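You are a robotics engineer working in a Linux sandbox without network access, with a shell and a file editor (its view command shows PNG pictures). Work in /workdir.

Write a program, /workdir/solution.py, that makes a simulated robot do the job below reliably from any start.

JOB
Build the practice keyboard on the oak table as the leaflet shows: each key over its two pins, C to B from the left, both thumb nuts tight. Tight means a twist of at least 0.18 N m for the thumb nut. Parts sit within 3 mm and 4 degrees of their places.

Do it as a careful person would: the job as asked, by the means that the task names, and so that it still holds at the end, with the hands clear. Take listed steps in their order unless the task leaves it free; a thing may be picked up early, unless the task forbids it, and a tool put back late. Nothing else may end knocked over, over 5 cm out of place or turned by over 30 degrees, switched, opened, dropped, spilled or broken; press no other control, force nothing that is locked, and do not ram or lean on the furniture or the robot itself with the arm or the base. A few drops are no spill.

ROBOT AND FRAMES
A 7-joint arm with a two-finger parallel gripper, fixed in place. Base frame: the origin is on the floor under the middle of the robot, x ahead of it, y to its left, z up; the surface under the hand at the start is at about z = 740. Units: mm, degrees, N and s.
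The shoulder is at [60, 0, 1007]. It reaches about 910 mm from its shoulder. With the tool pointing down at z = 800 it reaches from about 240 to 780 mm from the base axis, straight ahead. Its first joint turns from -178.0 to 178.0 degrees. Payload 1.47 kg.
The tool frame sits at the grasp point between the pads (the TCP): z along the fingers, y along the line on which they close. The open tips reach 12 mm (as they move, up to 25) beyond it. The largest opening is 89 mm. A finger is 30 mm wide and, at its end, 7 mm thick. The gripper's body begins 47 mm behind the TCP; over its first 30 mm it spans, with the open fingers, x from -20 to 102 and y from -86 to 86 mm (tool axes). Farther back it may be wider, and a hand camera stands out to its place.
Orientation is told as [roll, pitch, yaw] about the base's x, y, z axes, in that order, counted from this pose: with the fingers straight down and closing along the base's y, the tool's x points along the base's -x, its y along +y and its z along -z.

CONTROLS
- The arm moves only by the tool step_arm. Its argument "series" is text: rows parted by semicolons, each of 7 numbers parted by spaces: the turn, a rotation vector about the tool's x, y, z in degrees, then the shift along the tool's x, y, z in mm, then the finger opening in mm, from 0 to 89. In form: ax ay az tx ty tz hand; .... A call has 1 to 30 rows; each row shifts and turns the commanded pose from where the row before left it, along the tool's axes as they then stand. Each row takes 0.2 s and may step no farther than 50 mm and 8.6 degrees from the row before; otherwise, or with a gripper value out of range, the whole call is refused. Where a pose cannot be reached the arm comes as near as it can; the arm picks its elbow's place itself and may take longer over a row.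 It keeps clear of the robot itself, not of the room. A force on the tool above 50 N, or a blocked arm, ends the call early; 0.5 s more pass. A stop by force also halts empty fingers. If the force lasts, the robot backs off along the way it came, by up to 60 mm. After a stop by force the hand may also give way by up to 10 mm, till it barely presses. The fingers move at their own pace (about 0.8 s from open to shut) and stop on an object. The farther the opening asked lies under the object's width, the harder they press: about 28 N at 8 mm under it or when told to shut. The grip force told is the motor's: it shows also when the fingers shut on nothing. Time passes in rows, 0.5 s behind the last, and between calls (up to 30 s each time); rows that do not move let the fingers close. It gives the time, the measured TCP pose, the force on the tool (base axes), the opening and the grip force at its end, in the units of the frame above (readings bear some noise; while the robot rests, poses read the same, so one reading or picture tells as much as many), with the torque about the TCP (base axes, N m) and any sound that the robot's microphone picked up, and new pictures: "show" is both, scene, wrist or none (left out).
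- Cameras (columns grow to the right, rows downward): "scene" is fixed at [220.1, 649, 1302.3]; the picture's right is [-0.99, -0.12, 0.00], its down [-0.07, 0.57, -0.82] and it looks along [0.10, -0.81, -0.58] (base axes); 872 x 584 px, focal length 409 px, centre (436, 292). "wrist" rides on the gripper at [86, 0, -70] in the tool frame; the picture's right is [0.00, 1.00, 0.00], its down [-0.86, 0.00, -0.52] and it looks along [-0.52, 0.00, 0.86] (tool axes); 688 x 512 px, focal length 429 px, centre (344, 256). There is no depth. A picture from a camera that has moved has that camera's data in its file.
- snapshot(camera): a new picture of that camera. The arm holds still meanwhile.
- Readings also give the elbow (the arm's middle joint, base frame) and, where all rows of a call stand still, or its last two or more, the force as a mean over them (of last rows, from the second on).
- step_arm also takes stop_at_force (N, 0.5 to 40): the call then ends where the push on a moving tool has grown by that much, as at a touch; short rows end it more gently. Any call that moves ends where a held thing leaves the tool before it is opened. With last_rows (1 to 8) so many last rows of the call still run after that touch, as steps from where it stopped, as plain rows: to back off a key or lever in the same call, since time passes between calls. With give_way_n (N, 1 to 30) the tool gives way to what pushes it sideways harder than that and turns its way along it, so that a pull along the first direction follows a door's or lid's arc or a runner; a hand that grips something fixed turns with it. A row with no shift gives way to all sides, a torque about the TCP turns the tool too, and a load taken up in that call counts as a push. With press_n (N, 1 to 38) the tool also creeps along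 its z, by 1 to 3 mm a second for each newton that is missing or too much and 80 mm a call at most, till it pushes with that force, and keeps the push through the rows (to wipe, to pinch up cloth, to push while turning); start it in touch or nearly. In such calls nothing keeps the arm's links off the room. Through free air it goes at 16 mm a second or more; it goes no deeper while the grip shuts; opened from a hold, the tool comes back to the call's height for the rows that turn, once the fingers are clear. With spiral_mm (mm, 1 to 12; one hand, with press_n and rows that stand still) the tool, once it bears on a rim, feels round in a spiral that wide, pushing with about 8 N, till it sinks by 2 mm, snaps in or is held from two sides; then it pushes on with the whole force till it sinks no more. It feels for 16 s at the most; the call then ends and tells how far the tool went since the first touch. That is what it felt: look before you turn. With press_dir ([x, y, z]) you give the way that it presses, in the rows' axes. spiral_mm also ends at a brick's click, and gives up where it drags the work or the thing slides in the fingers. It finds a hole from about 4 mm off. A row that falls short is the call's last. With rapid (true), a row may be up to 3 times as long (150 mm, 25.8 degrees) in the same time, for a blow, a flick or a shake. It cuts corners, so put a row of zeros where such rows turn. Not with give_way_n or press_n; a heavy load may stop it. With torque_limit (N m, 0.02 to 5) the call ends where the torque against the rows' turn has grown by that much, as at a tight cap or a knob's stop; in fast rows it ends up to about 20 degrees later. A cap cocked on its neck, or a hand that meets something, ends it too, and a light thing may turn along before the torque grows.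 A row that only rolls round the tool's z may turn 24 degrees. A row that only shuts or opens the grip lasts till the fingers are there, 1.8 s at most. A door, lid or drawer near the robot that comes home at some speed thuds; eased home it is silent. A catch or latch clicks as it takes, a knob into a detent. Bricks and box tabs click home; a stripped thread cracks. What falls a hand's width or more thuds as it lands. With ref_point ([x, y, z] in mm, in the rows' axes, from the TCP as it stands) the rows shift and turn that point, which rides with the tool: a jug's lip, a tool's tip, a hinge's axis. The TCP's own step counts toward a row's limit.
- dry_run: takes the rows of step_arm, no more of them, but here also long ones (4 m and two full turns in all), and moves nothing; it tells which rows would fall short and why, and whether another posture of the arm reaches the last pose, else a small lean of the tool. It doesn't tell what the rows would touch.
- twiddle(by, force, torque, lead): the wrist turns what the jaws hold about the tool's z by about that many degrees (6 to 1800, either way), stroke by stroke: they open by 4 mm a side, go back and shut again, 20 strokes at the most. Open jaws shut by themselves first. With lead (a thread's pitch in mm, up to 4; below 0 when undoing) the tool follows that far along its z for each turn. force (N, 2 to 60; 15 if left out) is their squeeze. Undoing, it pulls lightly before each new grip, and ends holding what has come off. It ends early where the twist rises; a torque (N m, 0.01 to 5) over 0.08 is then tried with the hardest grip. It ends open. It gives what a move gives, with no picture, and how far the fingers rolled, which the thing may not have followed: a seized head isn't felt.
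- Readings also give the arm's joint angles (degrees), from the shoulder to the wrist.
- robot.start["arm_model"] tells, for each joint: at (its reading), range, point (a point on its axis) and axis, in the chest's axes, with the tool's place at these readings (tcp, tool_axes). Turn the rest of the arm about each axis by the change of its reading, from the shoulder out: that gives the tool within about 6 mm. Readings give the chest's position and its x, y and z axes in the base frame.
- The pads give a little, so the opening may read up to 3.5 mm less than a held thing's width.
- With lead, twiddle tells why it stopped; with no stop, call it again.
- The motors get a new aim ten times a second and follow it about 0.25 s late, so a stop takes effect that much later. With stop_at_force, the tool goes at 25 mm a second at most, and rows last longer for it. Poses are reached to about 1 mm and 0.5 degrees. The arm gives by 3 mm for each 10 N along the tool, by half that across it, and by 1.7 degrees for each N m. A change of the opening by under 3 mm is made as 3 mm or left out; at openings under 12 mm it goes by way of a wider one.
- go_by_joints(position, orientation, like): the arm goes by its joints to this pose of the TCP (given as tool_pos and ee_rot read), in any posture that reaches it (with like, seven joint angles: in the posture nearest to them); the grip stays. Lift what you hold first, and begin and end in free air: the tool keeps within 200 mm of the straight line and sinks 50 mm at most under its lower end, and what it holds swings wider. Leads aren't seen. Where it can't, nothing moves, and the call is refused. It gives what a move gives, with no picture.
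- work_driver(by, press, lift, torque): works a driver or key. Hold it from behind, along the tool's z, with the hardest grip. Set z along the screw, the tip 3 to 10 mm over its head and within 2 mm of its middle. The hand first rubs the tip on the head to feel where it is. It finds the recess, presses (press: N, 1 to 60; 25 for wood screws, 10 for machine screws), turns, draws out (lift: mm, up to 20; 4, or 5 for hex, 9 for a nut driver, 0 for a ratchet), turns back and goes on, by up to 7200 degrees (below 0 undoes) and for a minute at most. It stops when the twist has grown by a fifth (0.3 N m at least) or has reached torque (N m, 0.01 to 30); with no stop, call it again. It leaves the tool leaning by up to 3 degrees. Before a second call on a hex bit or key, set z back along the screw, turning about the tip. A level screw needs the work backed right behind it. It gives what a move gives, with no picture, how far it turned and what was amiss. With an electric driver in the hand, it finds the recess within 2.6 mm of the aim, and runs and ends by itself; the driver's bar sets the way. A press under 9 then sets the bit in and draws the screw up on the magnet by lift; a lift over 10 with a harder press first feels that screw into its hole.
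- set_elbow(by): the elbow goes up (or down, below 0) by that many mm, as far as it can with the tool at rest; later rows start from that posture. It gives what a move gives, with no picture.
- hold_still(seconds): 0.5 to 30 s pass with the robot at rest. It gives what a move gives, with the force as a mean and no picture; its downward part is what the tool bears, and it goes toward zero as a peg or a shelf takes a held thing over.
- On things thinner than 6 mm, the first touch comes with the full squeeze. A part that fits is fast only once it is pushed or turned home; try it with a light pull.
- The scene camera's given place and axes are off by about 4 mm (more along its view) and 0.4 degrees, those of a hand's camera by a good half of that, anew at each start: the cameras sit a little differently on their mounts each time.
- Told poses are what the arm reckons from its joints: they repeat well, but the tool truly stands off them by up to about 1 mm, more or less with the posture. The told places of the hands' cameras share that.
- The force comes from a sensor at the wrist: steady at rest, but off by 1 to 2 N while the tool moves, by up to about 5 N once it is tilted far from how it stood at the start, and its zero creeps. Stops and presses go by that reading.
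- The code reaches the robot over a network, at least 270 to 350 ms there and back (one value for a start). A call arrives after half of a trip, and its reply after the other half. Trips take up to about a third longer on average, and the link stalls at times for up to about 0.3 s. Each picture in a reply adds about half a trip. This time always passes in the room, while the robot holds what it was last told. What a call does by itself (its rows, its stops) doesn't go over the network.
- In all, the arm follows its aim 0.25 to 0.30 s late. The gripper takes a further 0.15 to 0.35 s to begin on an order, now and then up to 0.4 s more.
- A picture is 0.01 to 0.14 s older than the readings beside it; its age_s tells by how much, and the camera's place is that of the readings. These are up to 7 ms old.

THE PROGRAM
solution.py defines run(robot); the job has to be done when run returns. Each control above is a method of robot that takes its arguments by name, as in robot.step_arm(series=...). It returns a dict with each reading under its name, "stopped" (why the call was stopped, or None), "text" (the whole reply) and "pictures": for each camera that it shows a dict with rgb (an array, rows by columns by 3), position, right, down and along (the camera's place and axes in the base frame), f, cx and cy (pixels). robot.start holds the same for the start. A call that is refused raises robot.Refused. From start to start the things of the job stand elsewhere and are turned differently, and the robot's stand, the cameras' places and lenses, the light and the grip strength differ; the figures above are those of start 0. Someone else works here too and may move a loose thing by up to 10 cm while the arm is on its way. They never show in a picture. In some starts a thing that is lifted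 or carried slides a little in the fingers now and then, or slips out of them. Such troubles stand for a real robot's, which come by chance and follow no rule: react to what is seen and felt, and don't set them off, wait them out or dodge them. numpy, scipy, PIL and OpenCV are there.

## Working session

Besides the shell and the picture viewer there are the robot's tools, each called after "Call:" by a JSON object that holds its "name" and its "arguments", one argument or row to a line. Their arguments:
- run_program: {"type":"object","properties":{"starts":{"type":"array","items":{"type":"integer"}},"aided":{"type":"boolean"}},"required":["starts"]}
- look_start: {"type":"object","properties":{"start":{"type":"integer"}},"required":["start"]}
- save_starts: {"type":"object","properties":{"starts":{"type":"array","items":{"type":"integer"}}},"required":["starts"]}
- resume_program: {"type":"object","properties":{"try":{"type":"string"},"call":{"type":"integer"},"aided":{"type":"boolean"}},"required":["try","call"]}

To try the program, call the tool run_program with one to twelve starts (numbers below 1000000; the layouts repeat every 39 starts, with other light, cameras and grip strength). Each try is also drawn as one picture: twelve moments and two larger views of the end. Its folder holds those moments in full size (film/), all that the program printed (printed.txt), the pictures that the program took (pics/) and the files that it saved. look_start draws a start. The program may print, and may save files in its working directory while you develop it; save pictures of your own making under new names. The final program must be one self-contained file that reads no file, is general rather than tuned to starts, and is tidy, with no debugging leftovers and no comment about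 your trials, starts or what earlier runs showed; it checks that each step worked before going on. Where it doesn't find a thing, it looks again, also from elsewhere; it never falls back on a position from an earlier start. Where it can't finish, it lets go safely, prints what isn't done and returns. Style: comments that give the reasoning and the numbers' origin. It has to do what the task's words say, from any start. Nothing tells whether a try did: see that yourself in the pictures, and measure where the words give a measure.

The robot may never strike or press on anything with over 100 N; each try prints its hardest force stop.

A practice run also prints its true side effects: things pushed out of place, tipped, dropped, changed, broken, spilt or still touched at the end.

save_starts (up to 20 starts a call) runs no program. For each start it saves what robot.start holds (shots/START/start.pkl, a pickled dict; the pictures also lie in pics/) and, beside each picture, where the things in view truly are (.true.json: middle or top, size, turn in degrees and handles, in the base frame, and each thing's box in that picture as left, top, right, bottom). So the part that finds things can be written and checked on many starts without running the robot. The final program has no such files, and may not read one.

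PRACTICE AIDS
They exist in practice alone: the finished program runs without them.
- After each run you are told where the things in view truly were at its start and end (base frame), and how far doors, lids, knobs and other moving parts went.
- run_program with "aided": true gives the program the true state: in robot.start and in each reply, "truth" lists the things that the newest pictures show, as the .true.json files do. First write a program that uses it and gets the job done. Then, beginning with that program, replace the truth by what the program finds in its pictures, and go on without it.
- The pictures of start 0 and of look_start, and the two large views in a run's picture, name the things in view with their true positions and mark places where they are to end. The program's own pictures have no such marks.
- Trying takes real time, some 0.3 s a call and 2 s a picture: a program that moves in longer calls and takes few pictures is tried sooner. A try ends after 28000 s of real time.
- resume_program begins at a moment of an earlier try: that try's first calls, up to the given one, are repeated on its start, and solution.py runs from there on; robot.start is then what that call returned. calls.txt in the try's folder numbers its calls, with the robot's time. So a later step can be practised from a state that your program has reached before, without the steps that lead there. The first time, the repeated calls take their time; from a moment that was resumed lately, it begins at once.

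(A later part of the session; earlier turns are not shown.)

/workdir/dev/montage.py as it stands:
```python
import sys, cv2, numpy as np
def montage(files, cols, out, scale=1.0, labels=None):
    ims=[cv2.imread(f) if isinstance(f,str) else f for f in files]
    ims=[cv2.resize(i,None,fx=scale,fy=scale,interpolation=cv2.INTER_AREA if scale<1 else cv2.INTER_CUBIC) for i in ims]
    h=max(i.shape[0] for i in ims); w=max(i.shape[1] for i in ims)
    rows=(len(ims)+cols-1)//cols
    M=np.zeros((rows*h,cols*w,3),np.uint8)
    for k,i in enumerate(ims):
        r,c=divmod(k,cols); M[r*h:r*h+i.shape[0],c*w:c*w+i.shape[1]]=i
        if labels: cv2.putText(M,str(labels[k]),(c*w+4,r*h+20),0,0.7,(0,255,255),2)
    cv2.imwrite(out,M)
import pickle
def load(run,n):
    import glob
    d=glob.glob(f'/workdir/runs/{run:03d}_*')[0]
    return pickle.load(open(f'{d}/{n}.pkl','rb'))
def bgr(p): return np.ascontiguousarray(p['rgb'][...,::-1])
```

Call:
{"name": "run_program", "arguments": {
  "starts": [1,3,6,9,12,14,17,19,24,30,33,36]
}}

```text
start 1: the program crashed; ended at 26 s after 21 calls; force stops 0; side effects: none; picture: runs/007_start1/film.png
truly, at the start (base frame, mm): red dot key middle [479.0, 404.0, 749.0], turned -4.0 degrees; orange dot key middle [669.0, 419.0, 749.0], turned -8.0 degrees; yellow dot key middle [306.0, 432.0, 749.0], turned -4.0 degrees; green dot key middle [540.0, 416.0, 749.0], turned 0.0 degrees; blue dot key middle [376.0, 403.0, 749.0], turned -3.0 degrees; purple dot key middle [599.0, 435.0, 749.0], turned 2.0 degrees; pink dot key middle [424.0, 412.0, 749.0], turned 1.0 degrees; sharp key middle [322.0, -148.0, 755.0], turned 174.0 degrees; sharp key middle [363.0, -126.0, 755.0], turned -180.0 degrees; sharp key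 middle [399.0, -144.0, 755.0], turned 178.0 degrees; sharp key middle [447.0, -131.0, 755.0], turned -172.0 degrees; sharp key middle [492.0, -126.0, 755.0], turned -180.0 degrees; end block middle [542.0, -148.0, 756.0], turned -178.0 degrees; end block middle [608.0, -153.0, 756.0], turned -6.0 degrees; key rail middle [307.0, 164.0, 747.0], turned -87.0 degrees; thumb nut middle [314.0, -293.0, 747.0], turned -100.0 degrees
truly, at the end (base frame, mm): red dot key middle [479.0, 404.0, 749.0], turned -4.0 degrees; orange dot key middle [669.0, 419.0, 749.0], turned -8.0 degrees; yellow dot key middle [306.0, 432.0, 749.0], turned -4.0 degrees; green dot key middle [540.0, 416.0, 749.0], turned 0.0 degrees; blue dot key middle [376.0, 403.0, 749.0], turned -3.0 degrees; purple dot key middle [599.0, 435.0, 749.0], turned 2.0 degrees; pink dot key middle [424.0, 412.0, 749.0], turned 1.0 degrees; sharp key middle [322.0, -148.0, 755.0], turned 174.0 degrees; sharp key middle [363.0, -126.0, 755.0], turned -180.0 degrees; sharp key middle [399.0, -144.0, 755.0], turned 178.0 degrees; sharp key middle [447.0, -131.0, 755.0], turned -172.0 degrees; sharp key middle [492.0, -126.0, 755.0], turned -180.0 degrees; end block middle [542.0, -148.0, 756.0], turned -178.0 degrees; end block middle [608.0, -153.0, 756.0], turned -6.0 degrees; key rail middle [307.0, 164.0, 747.0], turned -87.0 degrees; thumb nut middle [314.0, -293.0, 747.0], turned -100.0 degrees
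None [-47.8, 12.0, -2.5, 98.0, 1.1, 39.1, -0.9]
None [-21.4, 12.0, -0.5, 98.0, 0.2, 39.2, 0.0]
None [5.6, 11.8, 0.5, 98.3, -0.2, 38.8, 0.4]
None [33.3, 11.6, 1.0, 98.6, -0.7, 38.5, 0.5]
None [60.7, 12.0, 1.2, 98.2, -0.6, 38.9, 0.5]
None [87.3, 11.9, 3.0, 98.1, -1.2, 39.2, 0.7]
None [88.3, -46.7, 1.6, 157.2, 1.9, 38.6, -1.3]
None [54.4, -46.8, 0.3, 157.4, 1.0, 38.5, -1.0]
None [19.8, -46.7, 0.1, 157.2, 0.4, 38.7, -0.4]
None [-14.7, -46.8, -0.3, 157.4, -0.4, 38.3, 0.0]
Traceback (most recent call last):
  File "solution.py", line 189, in run
    for b in bs: look(*polar(r,b),z,b,31)
                 ~~~~^^^^^^^^^^^^^^^^^^^^
  File "solution.py", line 186, in look
    print(a.jump(T),a.reading['joint angles'])
          ~~~~~~^^^
  File "solution.py", line 170, in jump
    stopped = self.note(self.robot.go_by_joints(position=goal[:3, 3].tolist(), orientation=angles.tolist(),
                        ~~~~~~~~~~~~~~~~~~~~~~~^^^^^^^^^^^^^^^^^^^^^^^^^^^^^^^^^^^^^^^^^^^^^^^^^^^^^^^^^^^^
Refused: it found no way there; nothing moved

start 3: the program crashed; ended at 29 s after 21 calls; force stops 0; side effects: none; picture: runs/007_start3/film.png
truly, at the start (base frame, mm): red dot key middle [430.0, 328.0, 749.0], turned -6.0 degrees; orange dot key middle [584.0, 368.0, 749.0], turned 4.0 degrees; yellow dot key middle [276.0, 403.0, 749.0], turned 7.0 degrees; green dot key middle [489.0, 345.0, 749.0], turned 0.0 degrees; blue dot key middle [330.0, 345.0, 749.0], turned 0.0 degrees; purple dot key middle [534.0, 345.0, 749.0], turned 0.0 degrees; pink dot key middle [376.0, 344.0, 749.0], turned -1.0 degrees; sharp key middle [281.0, -171.0, 755.0], turned 180.0 degrees; sharp key middle [313.0, -176.0, 755.0], turned -180.0 degrees; sharp key middle [361.0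, -223.0, 755.0], turned -175.0 degrees; sharp key middle [411.0, -182.0, 755.0], turned -180.0 degrees; sharp key middle [447.0, -190.0, 755.0], turned 178.0 degrees; end block middle [494.0, -196.0, 756.0], turned -180.0 degrees; end block middle [543.0, -227.0, 756.0], turned 178.0 degrees; key rail middle [265.0, 65.0, 747.0], turned -82.0 degrees; thumb nut middle [270.0, -305.0, 747.0], turned 146.0 degrees
truly, at the end (base frame, mm): red dot key middle [430.0, 328.0, 749.0], turned -6.0 degrees; orange dot key middle [584.0, 368.0, 749.0], turned 4.0 degrees; yellow dot key middle [276.0, 403.0, 749.0], turned 7.0 degrees; green dot key middle [489.0, 345.0, 749.0], turned 0.0 degrees; blue dot key middle [330.0, 345.0, 749.0], turned 0.0 degrees; purple dot key middle [534.0, 345.0, 749.0], turned 0.0 degrees; pink dot key middle [376.0, 344.0, 749.0], turned -1.0 degrees; sharp key middle [281.0, -171.0, 755.0], turned 180.0 degrees; sharp key middle [313.0, -176.0, 755.0], turned -180.0 degrees; sharp key middle [361.0, -223.0, 755.0], turned -175.0 degrees; sharp key middle [411.0, -182.0, 755.0], turned -180.0 degrees; sharp key middle [447.0, -190.0, 755.0], turned 178.0 degrees; end block middle [494.0, -196.0, 756.0], turned -180.0 degrees; end block middle [543.0, -227.0, 756.0], turned 178.0 degrees; key rail middle [265.0, 65.0, 747.0], turned -82.0 degrees; thumb nut middle [270.0, -305.0, 747.0], turned 146.0 degrees
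None [-49.2, 11.9, -0.9, 98.2, 0.8, 38.9, -0.6]
None [-21.5, 12.0, -0.4, 98.1, -0.4, 39.0, 0.5]
None [4.8, 12.0, 1.0, 98.0, 0.0, 39.1, -0.2]
None [33.1, 11.8, 0.8, 98.3, -0.3, 38.9, 0.3]
None [61.0, 11.8, 1.1, 98.3, -0.7, 39.0, 0.6]
None [87.8, 12.0, 2.4, 98.0, -0.8, 39.2, 0.6]
None [88.4, -47.0, 1.6, 157.4, 2.0, 38.5, -1.4]
None [54.4, -46.6, 0.4, 157.2, 1.0, 38.6, -0.8]
None [19.7, -47.0, 0.0, 157.6, 0.5, 38.3, -0.5]
None [-15.0, -46.7, -0.1, 157.4, 0.0, 38.5, 0.1]
Traceback (most recent call last):
  File "solution.py", line 189, in run
    for b in bs: look(*polar(r,b),z,b,31)
                 ~~~~^^^^^^^^^^^^^^^^^^^^
  File "solution.py", line 186, in look
    print(a.jump(T),a.reading['joint angles'])
          ~~~~~~^^^
  File "solution.py", line 170, in jump
    stopped = self.note(self.robot.go_by_joints(position=goal[:3, 3].tolist(), orientation=angles.tolist(),
                        ~~~~~~~~~~~~~~~~~~~~~~~^^^^^^^^^^^^^^^^^^^^^^^^^^^^^^^^^^^^^^^^^^^^^^^^^^^^^^^^^^^^
Refused: it found no way there; nothing moved

start 6: the program crashed; ended at 28 s after 21 calls; force stops 0; side effects: none; picture: runs/007_start6/film.png
truly, at the start (base frame, mm): red dot key middle [159.0, 576.0, 749.0], turned -130.0 degrees; orange dot key middle [349.0, 802.0, 749.0], turned -127.0 degrees; yellow dot key middle [51.0, 477.0, 749.0], turned 36.0 degrees; green dot key middle [207.0, 595.0, 749.0], turned 45.0 degrees; blue dot key middle [131.0, 477.0, 749.0], turned 45.0 degrees; purple dot key middle [276.0, 651.0, 749.0], turned 30.0 degrees; pink dot key middle [163.0, 509.0, 749.0], turned 45.0 degrees; sharp key middle [451.0, 50.0, 755.0], turned -137.0 degrees; sharp key middle [487.0, 104.0, 755.0], turned -132.0 degrees; sharp key middle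 [531.0, 118.0, 755.0], turned -140.0 degrees; sharp key middle [534.0, 168.0, 755.0], turned -134.0 degrees; sharp key middle [592.0, 186.0, 755.0], turned 42.0 degrees; end block middle [628.0, 216.0, 756.0], turned -133.0 degrees; end block middle [697.0, 264.0, 756.0], turned -134.0 degrees; key rail middle [255.0, 291.0, 747.0], turned -43.0 degrees; thumb nut middle [582.0, -1.0, 747.0], turned -16.0 degrees
truly, at the end (base frame, mm): orange dot key middle [349.0, 802.0, 749.0], turned -127.0 degrees; yellow dot key middle [51.0, 477.0, 749.0], turned 36.0 degrees; blue dot key middle [131.0, 477.0, 749.0], turned 45.0 degrees; purple dot key middle [276.0, 651.0, 749.0], turned 30.0 degrees; sharp key middle [451.0, 50.0, 755.0], turned -137.0 degrees; sharp key middle [487.0, 104.0, 755.0], turned -132.0 degrees; sharp key middle [531.0, 118.0, 755.0], turned -140.0 degrees; sharp key middle [534.0, 168.0, 755.0], turned -134.0 degrees; sharp key middle [592.0, 186.0, 755.0], turned 42.0 degrees; end block middle [628.0, 216.0, 756.0], turned -133.0 degrees; end block middle [697.0, 264.0, 756.0], turned -134.0 degrees; key rail middle [255.0, 291.0, 747.0], turned -43.0 degrees; thumb nut middle [582.0, -1.0, 747.0], turned -16.0 degrees; thumb nut middle [665.0, 44.0, 747.0], turned 107.0 degrees
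None [-48.4, 11.9, -1.7, 98.1, 0.6, 39.0, -0.1]
None [-21.7, 11.9, -0.3, 98.2, 0.0, 39.0, 0.3]
None [5.4, 11.9, 0.8, 98.1, -0.6, 39.0, 0.6]
None [33.2, 12.0, 1.0, 98.0, -0.8, 39.2, 0.4]
None [60.7, 11.8, 1.5, 98.3, -0.9, 38.9, 0.6]
None [87.3, 12.0, 2.8, 98.1, -0.7, 39.0, 0.1]
None [88.5, -46.7, 1.6, 157.3, 1.7, 38.6, -1.3]
None [54.5, -46.7, 0.4, 157.3, 0.8, 38.4, -0.9]
None [20.0, -46.7, 0.0, 157.2, 0.2, 38.7, -0.1]
None [-14.7, -46.9, -0.5, 157.5, 0.1, 38.4, -0.3]
Traceback (most recent call last):
  File "solution.py", line 189, in run
    for b in bs: look(*polar(r,b),z,b,31)
                 ~~~~^^^^^^^^^^^^^^^^^^^^
  File "solution.py", line 186, in look
    print(a.jump(T),a.reading['joint angles'])
          ~~~~~~^^^
  File "solution.py", line 170, in jump
    stopped = self.note(self.robot.go_by_joints(position=goal[:3, 3].tolist(), orientation=angles.tolist(),
                        ~~~~~~~~~~~~~~~~~~~~~~~^^^^^^^^^^^^^^^^^^^^^^^^^^^^^^^^^^^^^^^^^^^^^^^^^^^^^^^^^^^^
Refused: it found no way there; nothing moved

start 9: the program crashed; ended at 28 s after 21 calls; force stops 0; side effects: none; picture: runs/007_start9/film.png
truly, at the start (base frame, mm): red dot key middle [209.0, 535.0, 749.0], turned 45.0 degrees; orange dot key middle [332.0, 777.0, 749.0], turned -144.0 degrees; yellow dot key middle [90.0, 433.0, 749.0], turned 45.0 degrees; green dot key middle [243.0, 578.0, 749.0], turned 50.0 degrees; blue dot key middle [159.0, 452.0, 749.0], turned -134.0 degrees; purple dot key middle [316.0, 640.0, 749.0], turned 42.0 degrees; pink dot key middle [189.0, 483.0, 749.0], turned 44.0 degrees; sharp key middle [490.0, 33.0, 755.0], turned -134.0 degrees; sharp key middle [519.0, 78.0, 755.0], turned -131.0 degrees; sharp key middle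 [568.0, 98.0, 755.0], turned -135.0 degrees; sharp key middle [583.0, 122.0, 755.0], turned -135.0 degrees; sharp key middle [602.0, 159.0, 755.0], turned -140.0 degrees; end block middle [669.0, 172.0, 756.0], turned -140.0 degrees; end block middle [711.0, 225.0, 756.0], turned -137.0 degrees; key rail middle [269.0, 228.0, 747.0], turned -46.0 degrees; thumb nut middle [617.0, -56.0, 747.0], turned -84.0 degrees
truly, at the end (base frame, mm): red dot key middle [209.0, 535.0, 749.0], turned 45.0 degrees; orange dot key middle [332.0, 777.0, 749.0], turned -144.0 degrees; yellow dot key middle [90.0, 433.0, 749.0], turned 45.0 degrees; green dot key middle [243.0, 578.0, 749.0], turned 50.0 degrees; blue dot key middle [159.0, 452.0, 749.0], turned -134.0 degrees; purple dot key middle [316.0, 640.0, 749.0], turned 42.0 degrees; pink dot key middle [189.0, 483.0, 749.0], turned 44.0 degrees; sharp key middle [490.0, 33.0, 755.0], turned -134.0 degrees; sharp key middle [519.0, 78.0, 755.0], turned -131.0 degrees; sharp key middle [568.0, 98.0, 755.0], turned -135.0 degrees; sharp key middle [583.0, 122.0, 755.0], turned -135.0 degrees; sharp key middle [602.0, 159.0, 755.0], turned -140.0 degrees; end block middle [669.0, 172.0, 756.0], turned -140.0 degrees; end block middle [711.0, 225.0, 756.0], turned -137.0 degrees; key rail middle [269.0, 228.0, 747.0], turned -46.0 degrees; thumb nut middle [617.0, -56.0, 747.0], turned -84.0 degrees
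None [-48.6, 12.0, -1.6, 98.1, 0.9, 39.0, -0.9]
None [-22.0, 11.9, -0.2, 98.1, 0.3, 38.9, -0.3]
None [5.8, 11.7, 0.2, 98.3, 0.0, 39.0, 0.2]
None [33.7, 11.9, 0.4, 98.1, -0.6, 39.0, 0.7]
None [61.4, 11.9, 0.8, 98.1, -0.6, 39.2, 0.4]
None [86.9, 12.0, 3.2, 98.2, -0.9, 38.8, 0.3]
None [88.3, -46.7, 1.4, 157.2, 2.4, 38.5, -1.9]
None [54.3, -46.6, 0.6, 157.2, 0.9, 38.5, -0.7]
None [20.1, -46.7, -0.2, 157.2, 0.4, 38.8, -0.4]
None [-14.6, -46.8, -0.4, 157.4, -0.4, 38.4, 0.3]
Traceback (most recent call last):
  File "solution.py", line 189, in run
    for b in bs: look(*polar(r,b),z,b,31)
                 ~~~~^^^^^^^^^^^^^^^^^^^^
  File "solution.py", line 186, in look
    print(a.jump(T),a.reading['joint angles'])
          ~~~~~~^^^
  File "solution.py", line 170, in jump
    stopped = self.note(self.robot.go_by_joints(position=goal[:3, 3].tolist(), orientation=angles.tolist(),
                        ~~~~~~~~~~~~~~~~~~~~~~~^^^^^^^^^^^^^^^^^^^^^^^^^^^^^^^^^^^^^^^^^^^^^^^^^^^^^^^^^^^^
Refused: it found no way there; nothing moved

start 12: the program crashed; ended at 27 s after 21 calls; force stops 0; side effects: none; picture: runs/007_start12/film.png
truly, at the start (base frame, mm): red dot key middle [484.0, 235.0, 749.0], turned 4.0 degrees; orange dot key middle [730.0, 323.0, 749.0], turned 121.0 degrees; yellow dot key middle [334.0, 263.0, 749.0], turned 3.0 degrees; green dot key middle [545.0, 227.0, 749.0], turned 0.0 degrees; blue dot key middle [380.0, 245.0, 749.0], turned 0.0 degrees; purple dot key middle [584.0, 245.0, 749.0], turned 0.0 degrees; pink dot key middle [426.0, 233.0, 749.0], turned -1.0 degrees; sharp key middle [310.0, -263.0, 755.0], turned -179.0 degrees; sharp key middle [371.0, -259.0, 755.0], turned 178.0 degrees; sharp key middle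 [410.0, -263.0, 755.0], turned -175.0 degrees; sharp key middle [449.0, -276.0, 755.0], turned -180.0 degrees; sharp key middle [491.0, -272.0, 755.0], turned -179.0 degrees; end block middle [536.0, -296.0, 756.0], turned -176.0 degrees; end block middle [711.0, -320.0, 756.0], turned 95.0 degrees; key rail middle [312.0, 7.0, 747.0], turned -86.0 degrees; thumb nut middle [315.0, -433.0, 747.0], turned 138.0 degrees
truly, at the end (base frame, mm): red dot key middle [484.0, 235.0, 749.0], turned 4.0 degrees; orange dot key middle [730.0, 323.0, 749.0], turned 121.0 degrees; yellow dot key middle [334.0, 263.0, 749.0], turned 3.0 degrees; green dot key middle [545.0, 227.0, 749.0], turned 0.0 degrees; blue dot key middle [380.0, 245.0, 749.0], turned 0.0 degrees; purple dot key middle [584.0, 245.0, 749.0], turned 0.0 degrees; pink dot key middle [426.0, 233.0, 749.0], turned -1.0 degrees; sharp key middle [310.0, -263.0, 755.0], turned -179.0 degrees; sharp key middle [371.0, -259.0, 755.0], turned 178.0 degrees; sharp key middle [410.0, -263.0, 755.0], turned -175.0 degrees; sharp key middle [449.0, -276.0, 755.0], turned -180.0 degrees; sharp key middle [491.0, -272.0, 755.0], turned -179.0 degrees; end block middle [536.0, -296.0, 756.0], turned -176.0 degrees; end block middle [711.0, -320.0, 756.0], turned 95.0 degrees; key rail middle [312.0, 7.0, 747.0], turned -86.0 degrees; thumb nut middle [315.0, -433.0, 747.0], turned 138.0 degrees
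None [-49.9, 11.9, -0.1, 98.2, -0.1, 38.9, -0.1]
None [-21.5, 12.0, -0.4, 98.0, -0.2, 39.1, 0.5]
None [5.0, 11.8, 1.3, 98.5, -0.7, 38.6, 0.8]
None [33.2, 11.9, 0.7, 98.2, -0.2, 39.0, 0.0]
None [62.0, 11.9, 0.0, 98.1, -0.3, 39.2, 0.3]
None [87.3, 11.6, 2.9, 98.6, -0.9, 38.8, 0.6]
None [88.2, -46.8, 1.7, 157.3, 1.8, 38.5, -1.3]
None [54.2, -46.7, 0.6, 157.2, 1.1, 38.4, -0.9]
None [19.9, -46.8, 0.1, 157.3, 0.3, 38.6, -0.2]
None [-14.3, -46.7, -0.7, 157.2, -0.3, 38.6, 0.0]
Traceback (most recent call last):
  File "solution.py", line 189, in run
    for b in bs: look(*polar(r,b),z,b,31)
                 ~~~~^^^^^^^^^^^^^^^^^^^^
  File "solution.py", line 186, in look
    print(a.jump(T),a.reading['joint angles'])
          ~~~~~~^^^
  File "solution.py", line 170, in jump
    stopped = self.note(self.robot.go_by_joints(position=goal[:3, 3].tolist(), orientation=angles.tolist(),
                        ~~~~~~~~~~~~~~~~~~~~~~~^^^^^^^^^^^^^^^^^^^^^^^^^^^^^^^^^^^^^^^^^^^^^^^^^^^^^^^^^^^^
Refused: it found no way there; nothing moved

start 14: the program crashed; ended at 27 s after 21 calls; force stops 0; side effects: none; picture: runs/007_start14/film.png
truly, at the start (base frame, mm): red dot key middle [203.0, 535.0, 749.0], turned 43.0 degrees; orange dot key middle [378.0, 766.0, 749.0], turned -92.0 degrees; yellow dot key middle [120.0, 414.0, 749.0], turned 47.0 degrees; green dot key middle [227.0, 578.0, 749.0], turned 45.0 degrees; blue dot key middle [119.0, 487.0, 749.0], turned 48.0 degrees; purple dot key middle [265.0, 654.0, 749.0], turned 42.0 degrees; pink dot key middle [177.0, 498.0, 749.0], turned 44.0 degrees; sharp key middle [484.0, 52.0, 755.0], turned -133.0 degrees; sharp key middle [501.0, 90.0, 755.0], turned -133.0 degrees; sharp key middle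 [510.0, 137.0, 755.0], turned -138.0 degrees; sharp key middle [567.0, 143.0, 755.0], turned -139.0 degrees; sharp key middle [582.0, 207.0, 755.0], turned -134.0 degrees; end block middle [636.0, 205.0, 756.0], turned -135.0 degrees; end block middle [742.0, 265.0, 756.0], turned 33.0 degrees; key rail middle [299.0, 218.0, 747.0], turned -48.0 degrees; thumb nut middle [612.0, -2.0, 747.0], turned -47.0 degrees
truly, at the end (base frame, mm): red dot key middle [203.0, 535.0, 749.0], turned 43.0 degrees; orange dot key middle [378.0, 766.0, 749.0], turned -92.0 degrees; yellow dot key middle [120.0, 414.0, 749.0], turned 47.0 degrees; green dot key middle [227.0, 578.0, 749.0], turned 45.0 degrees; blue dot key middle [119.0, 487.0, 749.0], turned 48.0 degrees; purple dot key middle [265.0, 654.0, 749.0], turned 42.0 degrees; pink dot key middle [177.0, 498.0, 749.0], turned 44.0 degrees; sharp key middle [484.0, 52.0, 755.0], turned -133.0 degrees; sharp key middle [501.0, 90.0, 755.0], turned -133.0 degrees; sharp key middle [510.0, 137.0, 755.0], turned -138.0 degrees; sharp key middle [567.0, 143.0, 755.0], turned -139.0 degrees; sharp key middle [582.0, 207.0, 755.0], turned -134.0 degrees; end block middle [636.0, 205.0, 756.0], turned -135.0 degrees; end block middle [742.0, 265.0, 756.0], turned 33.0 degrees; key rail middle [299.0, 218.0, 747.0], turned -48.0 degrees; thumb nut middle [612.0, -2.0, 747.0], turned -47.0 degrees
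None [-47.6, 12.0, -2.6, 97.9, 0.9, 39.2, -0.8]
None [-21.7, 12.1, -0.2, 97.8, -0.2, 39.3, 0.3]
None [6.1, 12.0, 0.2, 98.0, -0.7, 39.2, 0.9]
None [33.4, 12.0, 0.8, 97.9, -0.6, 39.3, 0.6]
None [60.7, 11.9, 1.1, 98.1, 0.0, 39.0, -0.3]
None [87.3, 11.9, 2.9, 98.1, -1.2, 39.0, 0.9]
None [88.1, -46.9, 1.5, 157.5, 2.6, 38.3, -2.3]
None [54.4, -46.8, 0.4, 157.3, 1.1, 38.5, -1.2]
None [19.7, -46.8, 0.2, 157.3, 0.6, 38.6, -0.5]
None [-14.6, -47.0, -0.5, 157.5, -0.2, 38.3, 0.3]
Traceback (most recent call last):
  File "solution.py", line 189, in run
    for b in bs: look(*polar(r,b),z,b,31)
                 ~~~~^^^^^^^^^^^^^^^^^^^^
  File "solution.py", line 186, in look
    print(a.jump(T),a.reading['joint angles'])
          ~~~~~~^^^
  File "solution.py", line 170, in jump
    stopped = self.note(self.robot.go_by_joints(position=goal[:3, 3].tolist(), orientation=angles.tolist(),
                        ~~~~~~~~~~~~~~~~~~~~~~~^^^^^^^^^^^^^^^^^^^^^^^^^^^^^^^^^^^^^^^^^^^^^^^^^^^^^^^^^^^^
Refused: it found no way there; nothing moved

start 17: the program crashed; ended at 28 s after 21 calls; force stops 0; side effects: none; picture: runs/007_start17/film.png
truly, at the start (base frame, mm): red dot key middle [249.0, 637.0, 749.0], turned 45.0 degrees; orange dot key middle [380.0, 774.0, 749.0], turned 49.0 degrees; yellow dot key middle [130.0, 546.0, 749.0], turned 44.0 degrees; green dot key middle [298.0, 672.0, 749.0], turned 42.0 degrees; blue dot key middle [201.0, 548.0, 749.0], turned 45.0 degrees; purple dot key middle [340.0, 709.0, 749.0], turned 46.0 degrees; pink dot key middle [252.0, 575.0, 749.0], turned 44.0 degrees; sharp key middle [516.0, 142.0, 755.0], turned -129.0 degrees; sharp key middle [543.0, 176.0, 755.0], turned -132.0 degrees; sharp key middle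 [588.0, 218.0, 755.0], turned -136.0 degrees; sharp key middle [619.0, 228.0, 755.0], turned -135.0 degrees; sharp key middle [664.0, 235.0, 755.0], turned 48.0 degrees; end block middle [701.0, 269.0, 756.0], turned -138.0 degrees; end block middle [760.0, 315.0, 756.0], turned -136.0 degrees; key rail middle [337.0, 325.0, 747.0], turned -42.0 degrees; thumb nut middle [632.0, 64.0, 747.0], turned -138.0 degrees
truly, at the end (base frame, mm): red dot key middle [249.0, 637.0, 749.0], turned 45.0 degrees; orange dot key middle [380.0, 774.0, 749.0], turned 49.0 degrees; yellow dot key middle [130.0, 546.0, 749.0], turned 44.0 degrees; green dot key middle [298.0, 672.0, 749.0], turned 42.0 degrees; blue dot key middle [201.0, 548.0, 749.0], turned 45.0 degrees; purple dot key middle [340.0, 709.0, 749.0], turned 46.0 degrees; pink dot key middle [252.0, 575.0, 749.0], turned 44.0 degrees; sharp key middle [516.0, 142.0, 755.0], turned -129.0 degrees; sharp key middle [543.0, 176.0, 755.0], turned -132.0 degrees; sharp key middle [588.0, 218.0, 755.0], turned -136.0 degrees; sharp key middle [619.0, 228.0, 755.0], turned -135.0 degrees; sharp key middle [664.0, 235.0, 755.0], turned 48.0 degrees; end block middle [701.0, 269.0, 756.0], turned -138.0 degrees; end block middle [760.0, 315.0, 756.0], turned -136.0 degrees; key rail middle [337.0, 325.0, 747.0], turned -42.0 degrees; thumb nut middle [632.0, 64.0, 747.0], turned -138.0 degrees
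None [-47.9, 12.0, -2.4, 97.9, 0.9, 39.2, -0.6]
None [-21.6, 11.9, -0.3, 98.1, -0.2, 39.1, 0.2]
None [5.5, 11.8, 0.8, 98.2, -0.5, 39.0, 0.6]
None [33.2, 12.0, 1.0, 98.0, -0.9, 39.1, 0.9]
None [61.1, 11.9, 0.8, 98.1, -0.3, 39.1, 0.2]
None [87.7, 11.8, 2.4, 98.5, -0.8, 38.5, 0.4]
None [88.2, -46.8, 1.7, 157.4, 2.4, 38.3, -1.8]
None [54.5, -46.6, 0.2, 157.2, 0.9, 38.6, -0.8]
None [19.7, -46.8, 0.1, 157.4, 0.4, 38.4, -0.3]
None [-14.7, -46.9, -0.4, 157.5, -0.3, 38.4, 0.3]
Traceback (most recent call last):
  File "solution.py", line 189, in run
    for b in bs: look(*polar(r,b),z,b,31)
                 ~~~~^^^^^^^^^^^^^^^^^^^^
  File "solution.py", line 186, in look
    print(a.jump(T),a.reading['joint angles'])
          ~~~~~~^^^
  File "solution.py", line 170, in jump
    stopped = self.note(self.robot.go_by_joints(position=goal[:3, 3].tolist(), orientation=angles.tolist(),
                        ~~~~~~~~~~~~~~~~~~~~~~~^^^^^^^^^^^^^^^^^^^^^^^^^^^^^^^^^^^^^^^^^^^^^^^^^^^^^^^^^^^^
Refused: it found no way there; nothing moved

start 19: the program crashed; ended at 29 s after 21 calls; force stops 0; side effects: none; picture: runs/007_start19/film.png
truly, at the start (base frame, mm): red dot key middle [429.0, 249.0, 749.0], turned 5.0 degrees; orange dot key middle [591.0, 256.0, 749.0], turned -2.0 degrees; yellow dot key middle [282.0, 222.0, 749.0], turned -2.0 degrees; green dot key middle [489.0, 245.0, 749.0], turned 0.0 degrees; blue dot key middle [330.0, 245.0, 749.0], turned 0.0 degrees; purple dot key middle [538.0, 230.0, 749.0], turned -3.0 degrees; pink dot key middle [375.0, 245.0, 749.0], turned 0.0 degrees; sharp key middle [267.0, -266.0, 755.0], turned -180.0 degrees; sharp key middle [310.0, -258.0, 755.0], turned 180.0 degrees; sharp key middle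 [355.0, -272.0, 755.0], turned 172.0 degrees; sharp key middle [402.0, -292.0, 755.0], turned -178.0 degrees; sharp key middle [452.0, -289.0, 755.0], turned -179.0 degrees; end block middle [502.0, -321.0, 756.0], turned -177.0 degrees; end block middle [578.0, -313.0, 756.0], turned 176.0 degrees; key rail middle [272.0, -30.0, 747.0], turned -90.0 degrees; thumb nut middle [329.0, -401.0, 747.0], turned 99.0 degrees
truly, at the end (base frame, mm): red dot key middle [429.0, 249.0, 749.0], turned 5.0 degrees; orange dot key middle [591.0, 256.0, 749.0], turned -2.0 degrees; yellow dot key middle [282.0, 222.0, 749.0], turned -2.0 degrees; green dot key middle [489.0, 245.0, 749.0], turned 0.0 degrees; blue dot key middle [330.0, 245.0, 749.0], turned 0.0 degrees; purple dot key middle [538.0, 230.0, 749.0], turned -3.0 degrees; pink dot key middle [375.0, 245.0, 749.0], turned 0.0 degrees; sharp key middle [267.0, -266.0, 755.0], turned -180.0 degrees; sharp key middle [310.0, -258.0, 755.0], turned 180.0 degrees; sharp key middle [355.0, -272.0, 755.0], turned 172.0 degrees; sharp key middle [402.0, -292.0, 755.0], turned -178.0 degrees; sharp key middle [452.0, -289.0, 755.0], turned -179.0 degrees; end block middle [502.0, -321.0, 756.0], turned -177.0 degrees; end block middle [578.0, -313.0, 756.0], turned 176.0 degrees; key rail middle [272.0, -30.0, 747.0], turned -90.0 degrees; thumb nut middle [329.0, -401.0, 747.0], turned 99.0 degrees
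None [-47.9, 11.9, -2.4, 98.2, 1.0, 38.9, -0.6]
None [-21.4, 12.0, -0.6, 98.1, 0.1, 39.0, -0.1]
None [5.4, 11.9, 0.9, 98.0, -0.7, 39.1, 0.8]
None [32.9, 11.9, 1.0, 98.2, 0.0, 39.0, -0.1]
None [61.4, 12.0, 0.6, 97.8, -0.4, 39.3, 0.3]
None [87.3, 12.1, 2.9, 97.9, -1.2, 39.2, 0.6]
None [88.3, -46.7, 1.7, 157.3, 1.9, 38.6, -1.5]
None [54.5, -46.9, 0.2, 157.4, 1.1, 38.4, -1.0]
None [19.8, -46.8, 0.1, 157.3, 0.5, 38.6, -0.3]
None [-14.7, -46.9, -0.5, 157.5, 0.0, 38.3, -0.3]
Traceback (most recent call last):
  File "solution.py", line 189, in run
    for b in bs: look(*polar(r,b),z,b,31)
                 ~~~~^^^^^^^^^^^^^^^^^^^^
  File "solution.py", line 186, in look
    print(a.jump(T),a.reading['joint angles'])
          ~~~~~~^^^
  File "solution.py", line 170, in jump
    stopped = self.note(self.robot.go_by_joints(position=goal[:3, 3].tolist(), orientation=angles.tolist(),
                        ~~~~~~~~~~~~~~~~~~~~~~~^^^^^^^^^^^^^^^^^^^^^^^^^^^^^^^^^^^^^^^^^^^^^^^^^^^^^^^^^^^^
Refused: it found no way there; nothing moved

start 24: the program crashed; ended at 27 s after 21 calls; force stops 0; side effects: none; picture: runs/007_start24/film.png
truly, at the start (base frame, mm): red dot key middle [481.0, 342.0, 749.0], turned -7.0 degrees; orange dot key middle [664.0, 300.0, 749.0], turned -2.0 degrees; yellow dot key middle [340.0, 380.0, 749.0], turned -1.0 degrees; green dot key middle [537.0, 326.0, 749.0], turned 0.0 degrees; blue dot key middle [382.0, 350.0, 749.0], turned 0.0 degrees; purple dot key middle [610.0, 326.0, 749.0], turned 2.0 degrees; pink dot key middle [423.0, 356.0, 749.0], turned -1.0 degrees; sharp key middle [316.0, -197.0, 755.0], turned -178.0 degrees; sharp key middle [353.0, -205.0, 755.0], turned -176.0 degrees; sharp key middle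 [403.0, -196.0, 755.0], turned -178.0 degrees; sharp key middle [437.0, -196.0, 755.0], turned 180.0 degrees; sharp key middle [482.0, -199.0, 755.0], turned -175.0 degrees; end block middle [537.0, -209.0, 756.0], turned 178.0 degrees; end block middle [666.0, -198.0, 756.0], turned -177.0 degrees; key rail middle [301.0, 64.0, 747.0], turned -86.0 degrees; thumb nut middle [304.0, -343.0, 747.0], turned 41.0 degrees
truly, at the end (base frame, mm): red dot key middle [481.0, 342.0, 749.0], turned -7.0 degrees; orange dot key middle [664.0, 300.0, 749.0], turned -2.0 degrees; yellow dot key middle [340.0, 380.0, 749.0], turned -1.0 degrees; green dot key middle [537.0, 326.0, 749.0], turned 0.0 degrees; blue dot key middle [382.0, 350.0, 749.0], turned 0.0 degrees; purple dot key middle [610.0, 326.0, 749.0], turned 2.0 degrees; pink dot key middle [423.0, 356.0, 749.0], turned -1.0 degrees; sharp key middle [316.0, -197.0, 755.0], turned -178.0 degrees; sharp key middle [353.0, -205.0, 755.0], turned -176.0 degrees; sharp key middle [403.0, -196.0, 755.0], turned -178.0 degrees; sharp key middle [437.0, -196.0, 755.0], turned 180.0 degrees; sharp key middle [482.0, -199.0, 755.0], turned -175.0 degrees; end block middle [537.0, -209.0, 756.0], turned 178.0 degrees; end block middle [666.0, -198.0, 756.0], turned -177.0 degrees; key rail middle [301.0, 64.0, 747.0], turned -86.0 degrees; thumb nut middle [304.0, -343.0, 747.0], turned 41.0 degrees
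None [-44.8, 12.0, -5.8, 98.2, 2.1, 38.8, -1.5]
None [-21.5, 11.9, -0.3, 98.1, -0.3, 39.0, 0.3]
None [5.2, 11.8, 1.0, 98.2, -0.4, 38.9, 0.3]
None [33.1, 11.8, 1.1, 98.2, -0.6, 38.9, 0.6]
None [61.3, 12.1, 0.9, 97.9, -0.5, 39.1, 0.2]
None [87.3, 11.8, 2.9, 98.5, -1.0, 38.5, 0.6]
None [88.3, -46.8, 1.6, 157.4, 2.0, 38.4, -1.4]
None [54.4, -46.7, 0.4, 157.3, 1.2, 38.7, -1.0]
None [19.9, -47.0, -0.1, 157.5, 0.5, 38.3, -0.5]
None [-14.8, -46.9, -0.2, 157.4, -0.1, 38.5, 0.1]
Traceback (most recent call last):
  File "solution.py", line 189, in run
    for b in bs: look(*polar(r,b),z,b,31)
                 ~~~~^^^^^^^^^^^^^^^^^^^^
  File "solution.py", line 186, in look
    print(a.jump(T),a.reading['joint angles'])
          ~~~~~~^^^
  File "solution.py", line 170, in jump
    stopped = self.note(self.robot.go_by_joints(position=goal[:3, 3].tolist(), orientation=angles.tolist(),
                        ~~~~~~~~~~~~~~~~~~~~~~~^^^^^^^^^^^^^^^^^^^^^^^^^^^^^^^^^^^^^^^^^^^^^^^^^^^^^^^^^^^^
Refused: it found no way there; nothing moved

start 30: the program crashed; ended at 27 s after 21 calls; force stops 0; side effects: none; picture: runs/007_start30/film.png
truly, at the start (base frame, mm): red dot key middle [490.0, 286.0, 749.0], turned -2.0 degrees; orange dot key middle [651.0, 298.0, 749.0], turned -13.0 degrees; yellow dot key middle [334.0, 283.0, 749.0], turned 4.0 degrees; green dot key middle [538.0, 301.0, 749.0], turned 0.0 degrees; blue dot key middle [380.0, 295.0, 749.0], turned 0.0 degrees; purple dot key middle [584.0, 295.0, 749.0], turned 0.0 degrees; pink dot key middle [429.0, 286.0, 749.0], turned 2.0 degrees; sharp key middle [324.0, -224.0, 755.0], turned -7.0 degrees; sharp key middle [367.0, -236.0, 755.0], turned -180.0 degrees; sharp key middle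 [402.0, -221.0, 755.0], turned -180.0 degrees; sharp key middle [455.0, -211.0, 755.0], turned 175.0 degrees; sharp key middle [502.0, -217.0, 755.0], turned -175.0 degrees; end block middle [547.0, -254.0, 756.0], turned -180.0 degrees; end block middle [735.0, -245.0, 756.0], turned 127.0 degrees; key rail middle [322.0, 25.0, 747.0], turned -82.0 degrees; thumb nut middle [323.0, -386.0, 747.0], turned 82.0 degrees
truly, at the end (base frame, mm): red dot key middle [490.0, 286.0, 749.0], turned -2.0 degrees; orange dot key middle [651.0, 298.0, 749.0], turned -13.0 degrees; yellow dot key middle [334.0, 283.0, 749.0], turned 4.0 degrees; green dot key middle [538.0, 301.0, 749.0], turned 0.0 degrees; blue dot key middle [380.0, 295.0, 749.0], turned 0.0 degrees; purple dot key middle [584.0, 295.0, 749.0], turned 0.0 degrees; pink dot key middle [429.0, 286.0, 749.0], turned 2.0 degrees; sharp key middle [324.0, -224.0, 755.0], turned -7.0 degrees; sharp key middle [367.0, -236.0, 755.0], turned -180.0 degrees; sharp key middle [402.0, -221.0, 755.0], turned -180.0 degrees; sharp key middle [455.0, -211.0, 755.0], turned 175.0 degrees; sharp key middle [502.0, -217.0, 755.0], turned -175.0 degrees; end block middle [547.0, -254.0, 756.0], turned -180.0 degrees; end block middle [735.0, -245.0, 756.0], turned 127.0 degrees; key rail middle [322.0, 25.0, 747.0], turned -82.0 degrees; thumb nut middle [323.0, -386.0, 747.0], turned 82.0 degrees
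None [-52.7, 11.8, 2.9, 98.5, -0.9, 38.6, 0.7]
None [-21.8, 11.9, 0.0, 98.1, -0.1, 39.0, -0.1]
None [5.3, 11.9, 0.9, 98.2, -0.8, 38.9, 0.7]
None [33.9, 12.0, 0.0, 98.0, -0.3, 39.1, 0.3]
None [60.9, 12.0, 1.1, 98.0, -0.2, 39.2, 0.0]
None [87.6, 11.8, 2.6, 98.4, -1.2, 39.0, 0.9]
None [88.7, -46.8, 1.3, 157.4, 1.7, 38.3, -1.2]
None [54.3, -46.9, 0.5, 157.5, 1.0, 38.3, -0.9]
None [19.9, -46.9, -0.1, 157.5, 0.5, 38.3, -0.4]
None [-14.8, -46.9, -0.2, 157.4, -0.2, 38.5, 0.0]
Traceback (most recent call last):
  File "solution.py", line 189, in run
    for b in bs: look(*polar(r,b),z,b,31)
                 ~~~~^^^^^^^^^^^^^^^^^^^^
  File "solution.py", line 186, in look
    print(a.jump(T),a.reading['joint angles'])
          ~~~~~~^^^
  File "solution.py", line 170, in jump
    stopped = self.note(self.robot.go_by_joints(position=goal[:3, 3].tolist(), orientation=angles.tolist(),
                        ~~~~~~~~~~~~~~~~~~~~~~~^^^^^^^^^^^^^^^^^^^^^^^^^^^^^^^^^^^^^^^^^^^^^^^^^^^^^^^^^^^^
Refused: it found no way there; nothing moved

start 33: the program crashed; ended at 27 s after 21 calls; force stops 0; side effects: none; picture: runs/007_start33/film.png
truly, at the start (base frame, mm): red dot key middle [235.0, 568.0, 749.0], turned -134.0 degrees; orange dot key middle [355.0, 789.0, 749.0], turned -144.0 degrees; yellow dot key middle [170.0, 425.0, 749.0], turned 43.0 degrees; green dot key middle [307.0, 570.0, 749.0], turned 48.0 degrees; blue dot key middle [180.0, 490.0, 749.0], turned 47.0 degrees; purple dot key middle [341.0, 649.0, 749.0], turned 57.0 degrees; pink dot key middle [243.0, 491.0, 749.0], turned 45.0 degrees; sharp key middle [560.0, 37.0, 755.0], turned -135.0 degrees; sharp key middle [549.0, 108.0, 755.0], turned -138.0 degrees; sharp key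 middle [587.0, 135.0, 755.0], turned -141.0 degrees; sharp key middle [627.0, 167.0, 755.0], turned -135.0 degrees; sharp key middle [640.0, 196.0, 755.0], turned -136.0 degrees; end block middle [713.0, 184.0, 756.0], turned -136.0 degrees; end block middle [839.0, 384.0, 756.0], turned 147.0 degrees; key rail middle [380.0, 217.0, 747.0], turned -46.0 degrees; thumb nut middle [629.0, -80.0, 747.0], turned -134.0 degrees
truly, at the end (base frame, mm): red dot key middle [235.0, 568.0, 749.0], turned -134.0 degrees; orange dot key middle [355.0, 789.0, 749.0], turned -144.0 degrees; yellow dot key middle [170.0, 425.0, 749.0], turned 43.0 degrees; green dot key middle [307.0, 570.0, 749.0], turned 48.0 degrees; blue dot key middle [180.0, 490.0, 749.0], turned 47.0 degrees; purple dot key middle [341.0, 649.0, 749.0], turned 57.0 degrees; pink dot key middle [243.0, 491.0, 749.0], turned 45.0 degrees; sharp key middle [560.0, 37.0, 755.0], turned -135.0 degrees; sharp key middle [549.0, 108.0, 755.0], turned -138.0 degrees; sharp key middle [587.0, 135.0, 755.0], turned -141.0 degrees; sharp key middle [627.0, 167.0, 755.0], turned -135.0 degrees; sharp key middle [640.0, 196.0, 755.0], turned -136.0 degrees; end block middle [713.0, 184.0, 756.0], turned -136.0 degrees; end block middle [839.0, 384.0, 756.0], turned 147.0 degrees; key rail middle [380.0, 217.0, 747.0], turned -46.0 degrees; thumb nut middle [629.0, -80.0, 747.0], turned -134.0 degrees
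None [-48.6, 12.0, -1.6, 98.0, 0.7, 39.0, -0.4]
None [-22.1, 11.9, 0.1, 97.9, -0.3, 39.2, 0.1]
None [5.3, 11.9, 0.9, 97.7, -0.5, 39.5, 0.4]
None [33.1, 11.9, 0.9, 98.2, -0.3, 39.0, 0.0]
None [61.4, 12.2, 0.6, 98.0, -0.2, 39.0, 0.4]
None [87.6, 11.9, 2.6, 98.3, -0.7, 38.9, 0.4]
None [88.3, -46.7, 1.6, 157.2, 2.0, 38.5, -1.5]
None [54.6, -46.8, 0.3, 157.3, 0.8, 38.5, -0.8]
None [20.2, -46.8, -0.2, 157.1, -0.2, 38.9, 0.3]
None [-14.5, -46.9, -0.5, 157.4, -0.2, 38.4, -0.1]
Traceback (most recent call last):
  File "solution.py", line 189, in run
    for b in bs: look(*polar(r,b),z,b,31)
                 ~~~~^^^^^^^^^^^^^^^^^^^^
  File "solution.py", line 186, in look
    print(a.jump(T),a.reading['joint angles'])
          ~~~~~~^^^
  File "solution.py", line 170, in jump
    stopped = self.note(self.robot.go_by_joints(position=goal[:3, 3].tolist(), orientation=angles.tolist(),
                        ~~~~~~~~~~~~~~~~~~~~~~~^^^^^^^^^^^^^^^^^^^^^^^^^^^^^^^^^^^^^^^^^^^^^^^^^^^^^^^^^^^^
Refused: it found no way there; nothing moved

start 36: the program crashed; ended at 28 s after 21 calls; force stops 0; side effects: none; picture: runs/007_start36/film.png
truly, at the start (base frame, mm): red dot key middle [185.0, 659.0, 749.0], turned 44.0 degrees; orange dot key middle [357.0, 746.0, 749.0], turned 45.0 degrees; yellow dot key middle [71.0, 521.0, 749.0], turned 38.0 degrees; green dot key middle [231.0, 674.0, 749.0], turned 44.0 degrees; blue dot key middle [129.0, 547.0, 749.0], turned 48.0 degrees; purple dot key middle [284.0, 731.0, 749.0], turned 37.0 degrees; pink dot key middle [153.0, 620.0, 749.0], turned 49.0 degrees; sharp key middle [457.0, 137.0, 755.0], turned -135.0 degrees; sharp key middle [521.0, 151.0, 755.0], turned -137.0 degrees; sharp key middle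 [518.0, 198.0, 755.0], turned -135.0 degrees; sharp key middle [547.0, 248.0, 755.0], turned -131.0 degrees; sharp key middle [600.0, 255.0, 755.0], turned 40.0 degrees; end block middle [636.0, 276.0, 756.0], turned -135.0 degrees; end block middle [723.0, 344.0, 756.0], turned -161.0 degrees; key rail middle [280.0, 314.0, 747.0], turned -55.0 degrees; thumb nut middle [422.0, 114.0, 747.0], turned 24.0 degrees
truly, at the end (base frame, mm): red dot key middle [185.0, 659.0, 749.0], turned 44.0 degrees; orange dot key middle [357.0, 746.0, 749.0], turned 45.0 degrees; yellow dot key middle [71.0, 521.0, 749.0], turned 38.0 degrees; green dot key middle [231.0, 674.0, 749.0], turned 44.0 degrees; blue dot key middle [129.0, 547.0, 749.0], turned 48.0 degrees; purple dot key middle [284.0, 731.0, 749.0], turned 37.0 degrees; pink dot key middle [153.0, 620.0, 749.0], turned 49.0 degrees; sharp key middle [457.0, 137.0, 755.0], turned -135.0 degrees; sharp key middle [521.0, 151.0, 755.0], turned -137.0 degrees; sharp key middle [518.0, 198.0, 755.0], turned -135.0 degrees; sharp key middle [547.0, 248.0, 755.0], turned -131.0 degrees; sharp key middle [600.0, 255.0, 755.0], turned 40.0 degrees; end block middle [636.0, 276.0, 756.0], turned -135.0 degrees; end block middle [723.0, 344.0, 756.0], turned -161.0 degrees; key rail middle [280.0, 314.0, 747.0], turned -55.0 degrees; thumb nut middle [422.0, 114.0, 747.0], turned 24.0 degrees
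None [-47.8, 11.9, -2.4, 98.2, 0.9, 38.9, -0.6]
None [-22.2, 12.0, 0.1, 97.9, 0.0, 39.1, 0.0]
None [6.3, 12.0, -0.2, 98.0, -0.4, 39.2, 0.4]
None [33.5, 11.9, 0.3, 98.3, 0.2, 38.9, -0.4]
None [60.9, 11.9, 1.1, 98.1, -0.3, 39.0, -0.1]
None [88.2, 11.9, 2.0, 98.1, -0.7, 39.1, 0.6]
None [88.3, -46.9, 1.7, 157.4, 2.3, 38.4, -1.9]
None [54.5, -46.8, 0.3, 157.4, 1.1, 38.3, -1.0]
None [19.8, -46.8, 0.0, 157.3, 0.3, 38.6, -0.5]
None [-14.8, -46.7, -0.2, 157.2, -0.2, 38.6, 0.1]
Traceback (most recent call last):
  File "solution.py", line 189, in run
    for b in bs: look(*polar(r,b),z,b,31)
                 ~~~~^^^^^^^^^^^^^^^^^^^^
  File "solution.py", line 186, in look
    print(a.jump(T),a.reading['joint angles'])
          ~~~~~~^^^
  File "solution.py", line 170, in jump
    stopped = self.note(self.robot.go_by_joints(position=goal[:3, 3].tolist(), orientation=angles.tolist(),
                        ~~~~~~~~~~~~~~~~~~~~~~~^^^^^^^^^^^^^^^^^^^^^^^^^^^^^^^^^^^^^^^^^^^^^^^^^^^^^^^^^^^^
Refused: it found no way there; nothing moved
```

```bash
cd /workdir/dev; ls ../runs/007_start6/pics | head -8; python -c "
from montage import *
import glob
fs=[]
for s,ks in ((6,(2,3,4,5,7,8)),(12,(0,1,2,3,8,9))):
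  f=sorted(glob.glob(f'../runs/007_start{s}/pics/*wrist.png'));f=f[-10:];fs+=[f[k] for k in ks]
montage(fs,4,'../view/m1.png',.7)
fs=[]
for s,k in ((1,1),(3,1),(9,2),(14,2),(17,2),(19,1),(24,1),(30,1),(33,2),(36,2),(17,4),(33,4)):
  f=sorted(glob.glob(f'../runs/007_start{s}/pics/*wrist.png'));f=f[-10:];fs+=[f[k]]
montage(fs,4,'../view/m2.png',.7)
"
```

```text
000_scene.json
000_scene.png
000_wrist.json
000_wrist.png
002_wrist.json
002_wrist.png
005_wrist.json
005_wrist.png
```

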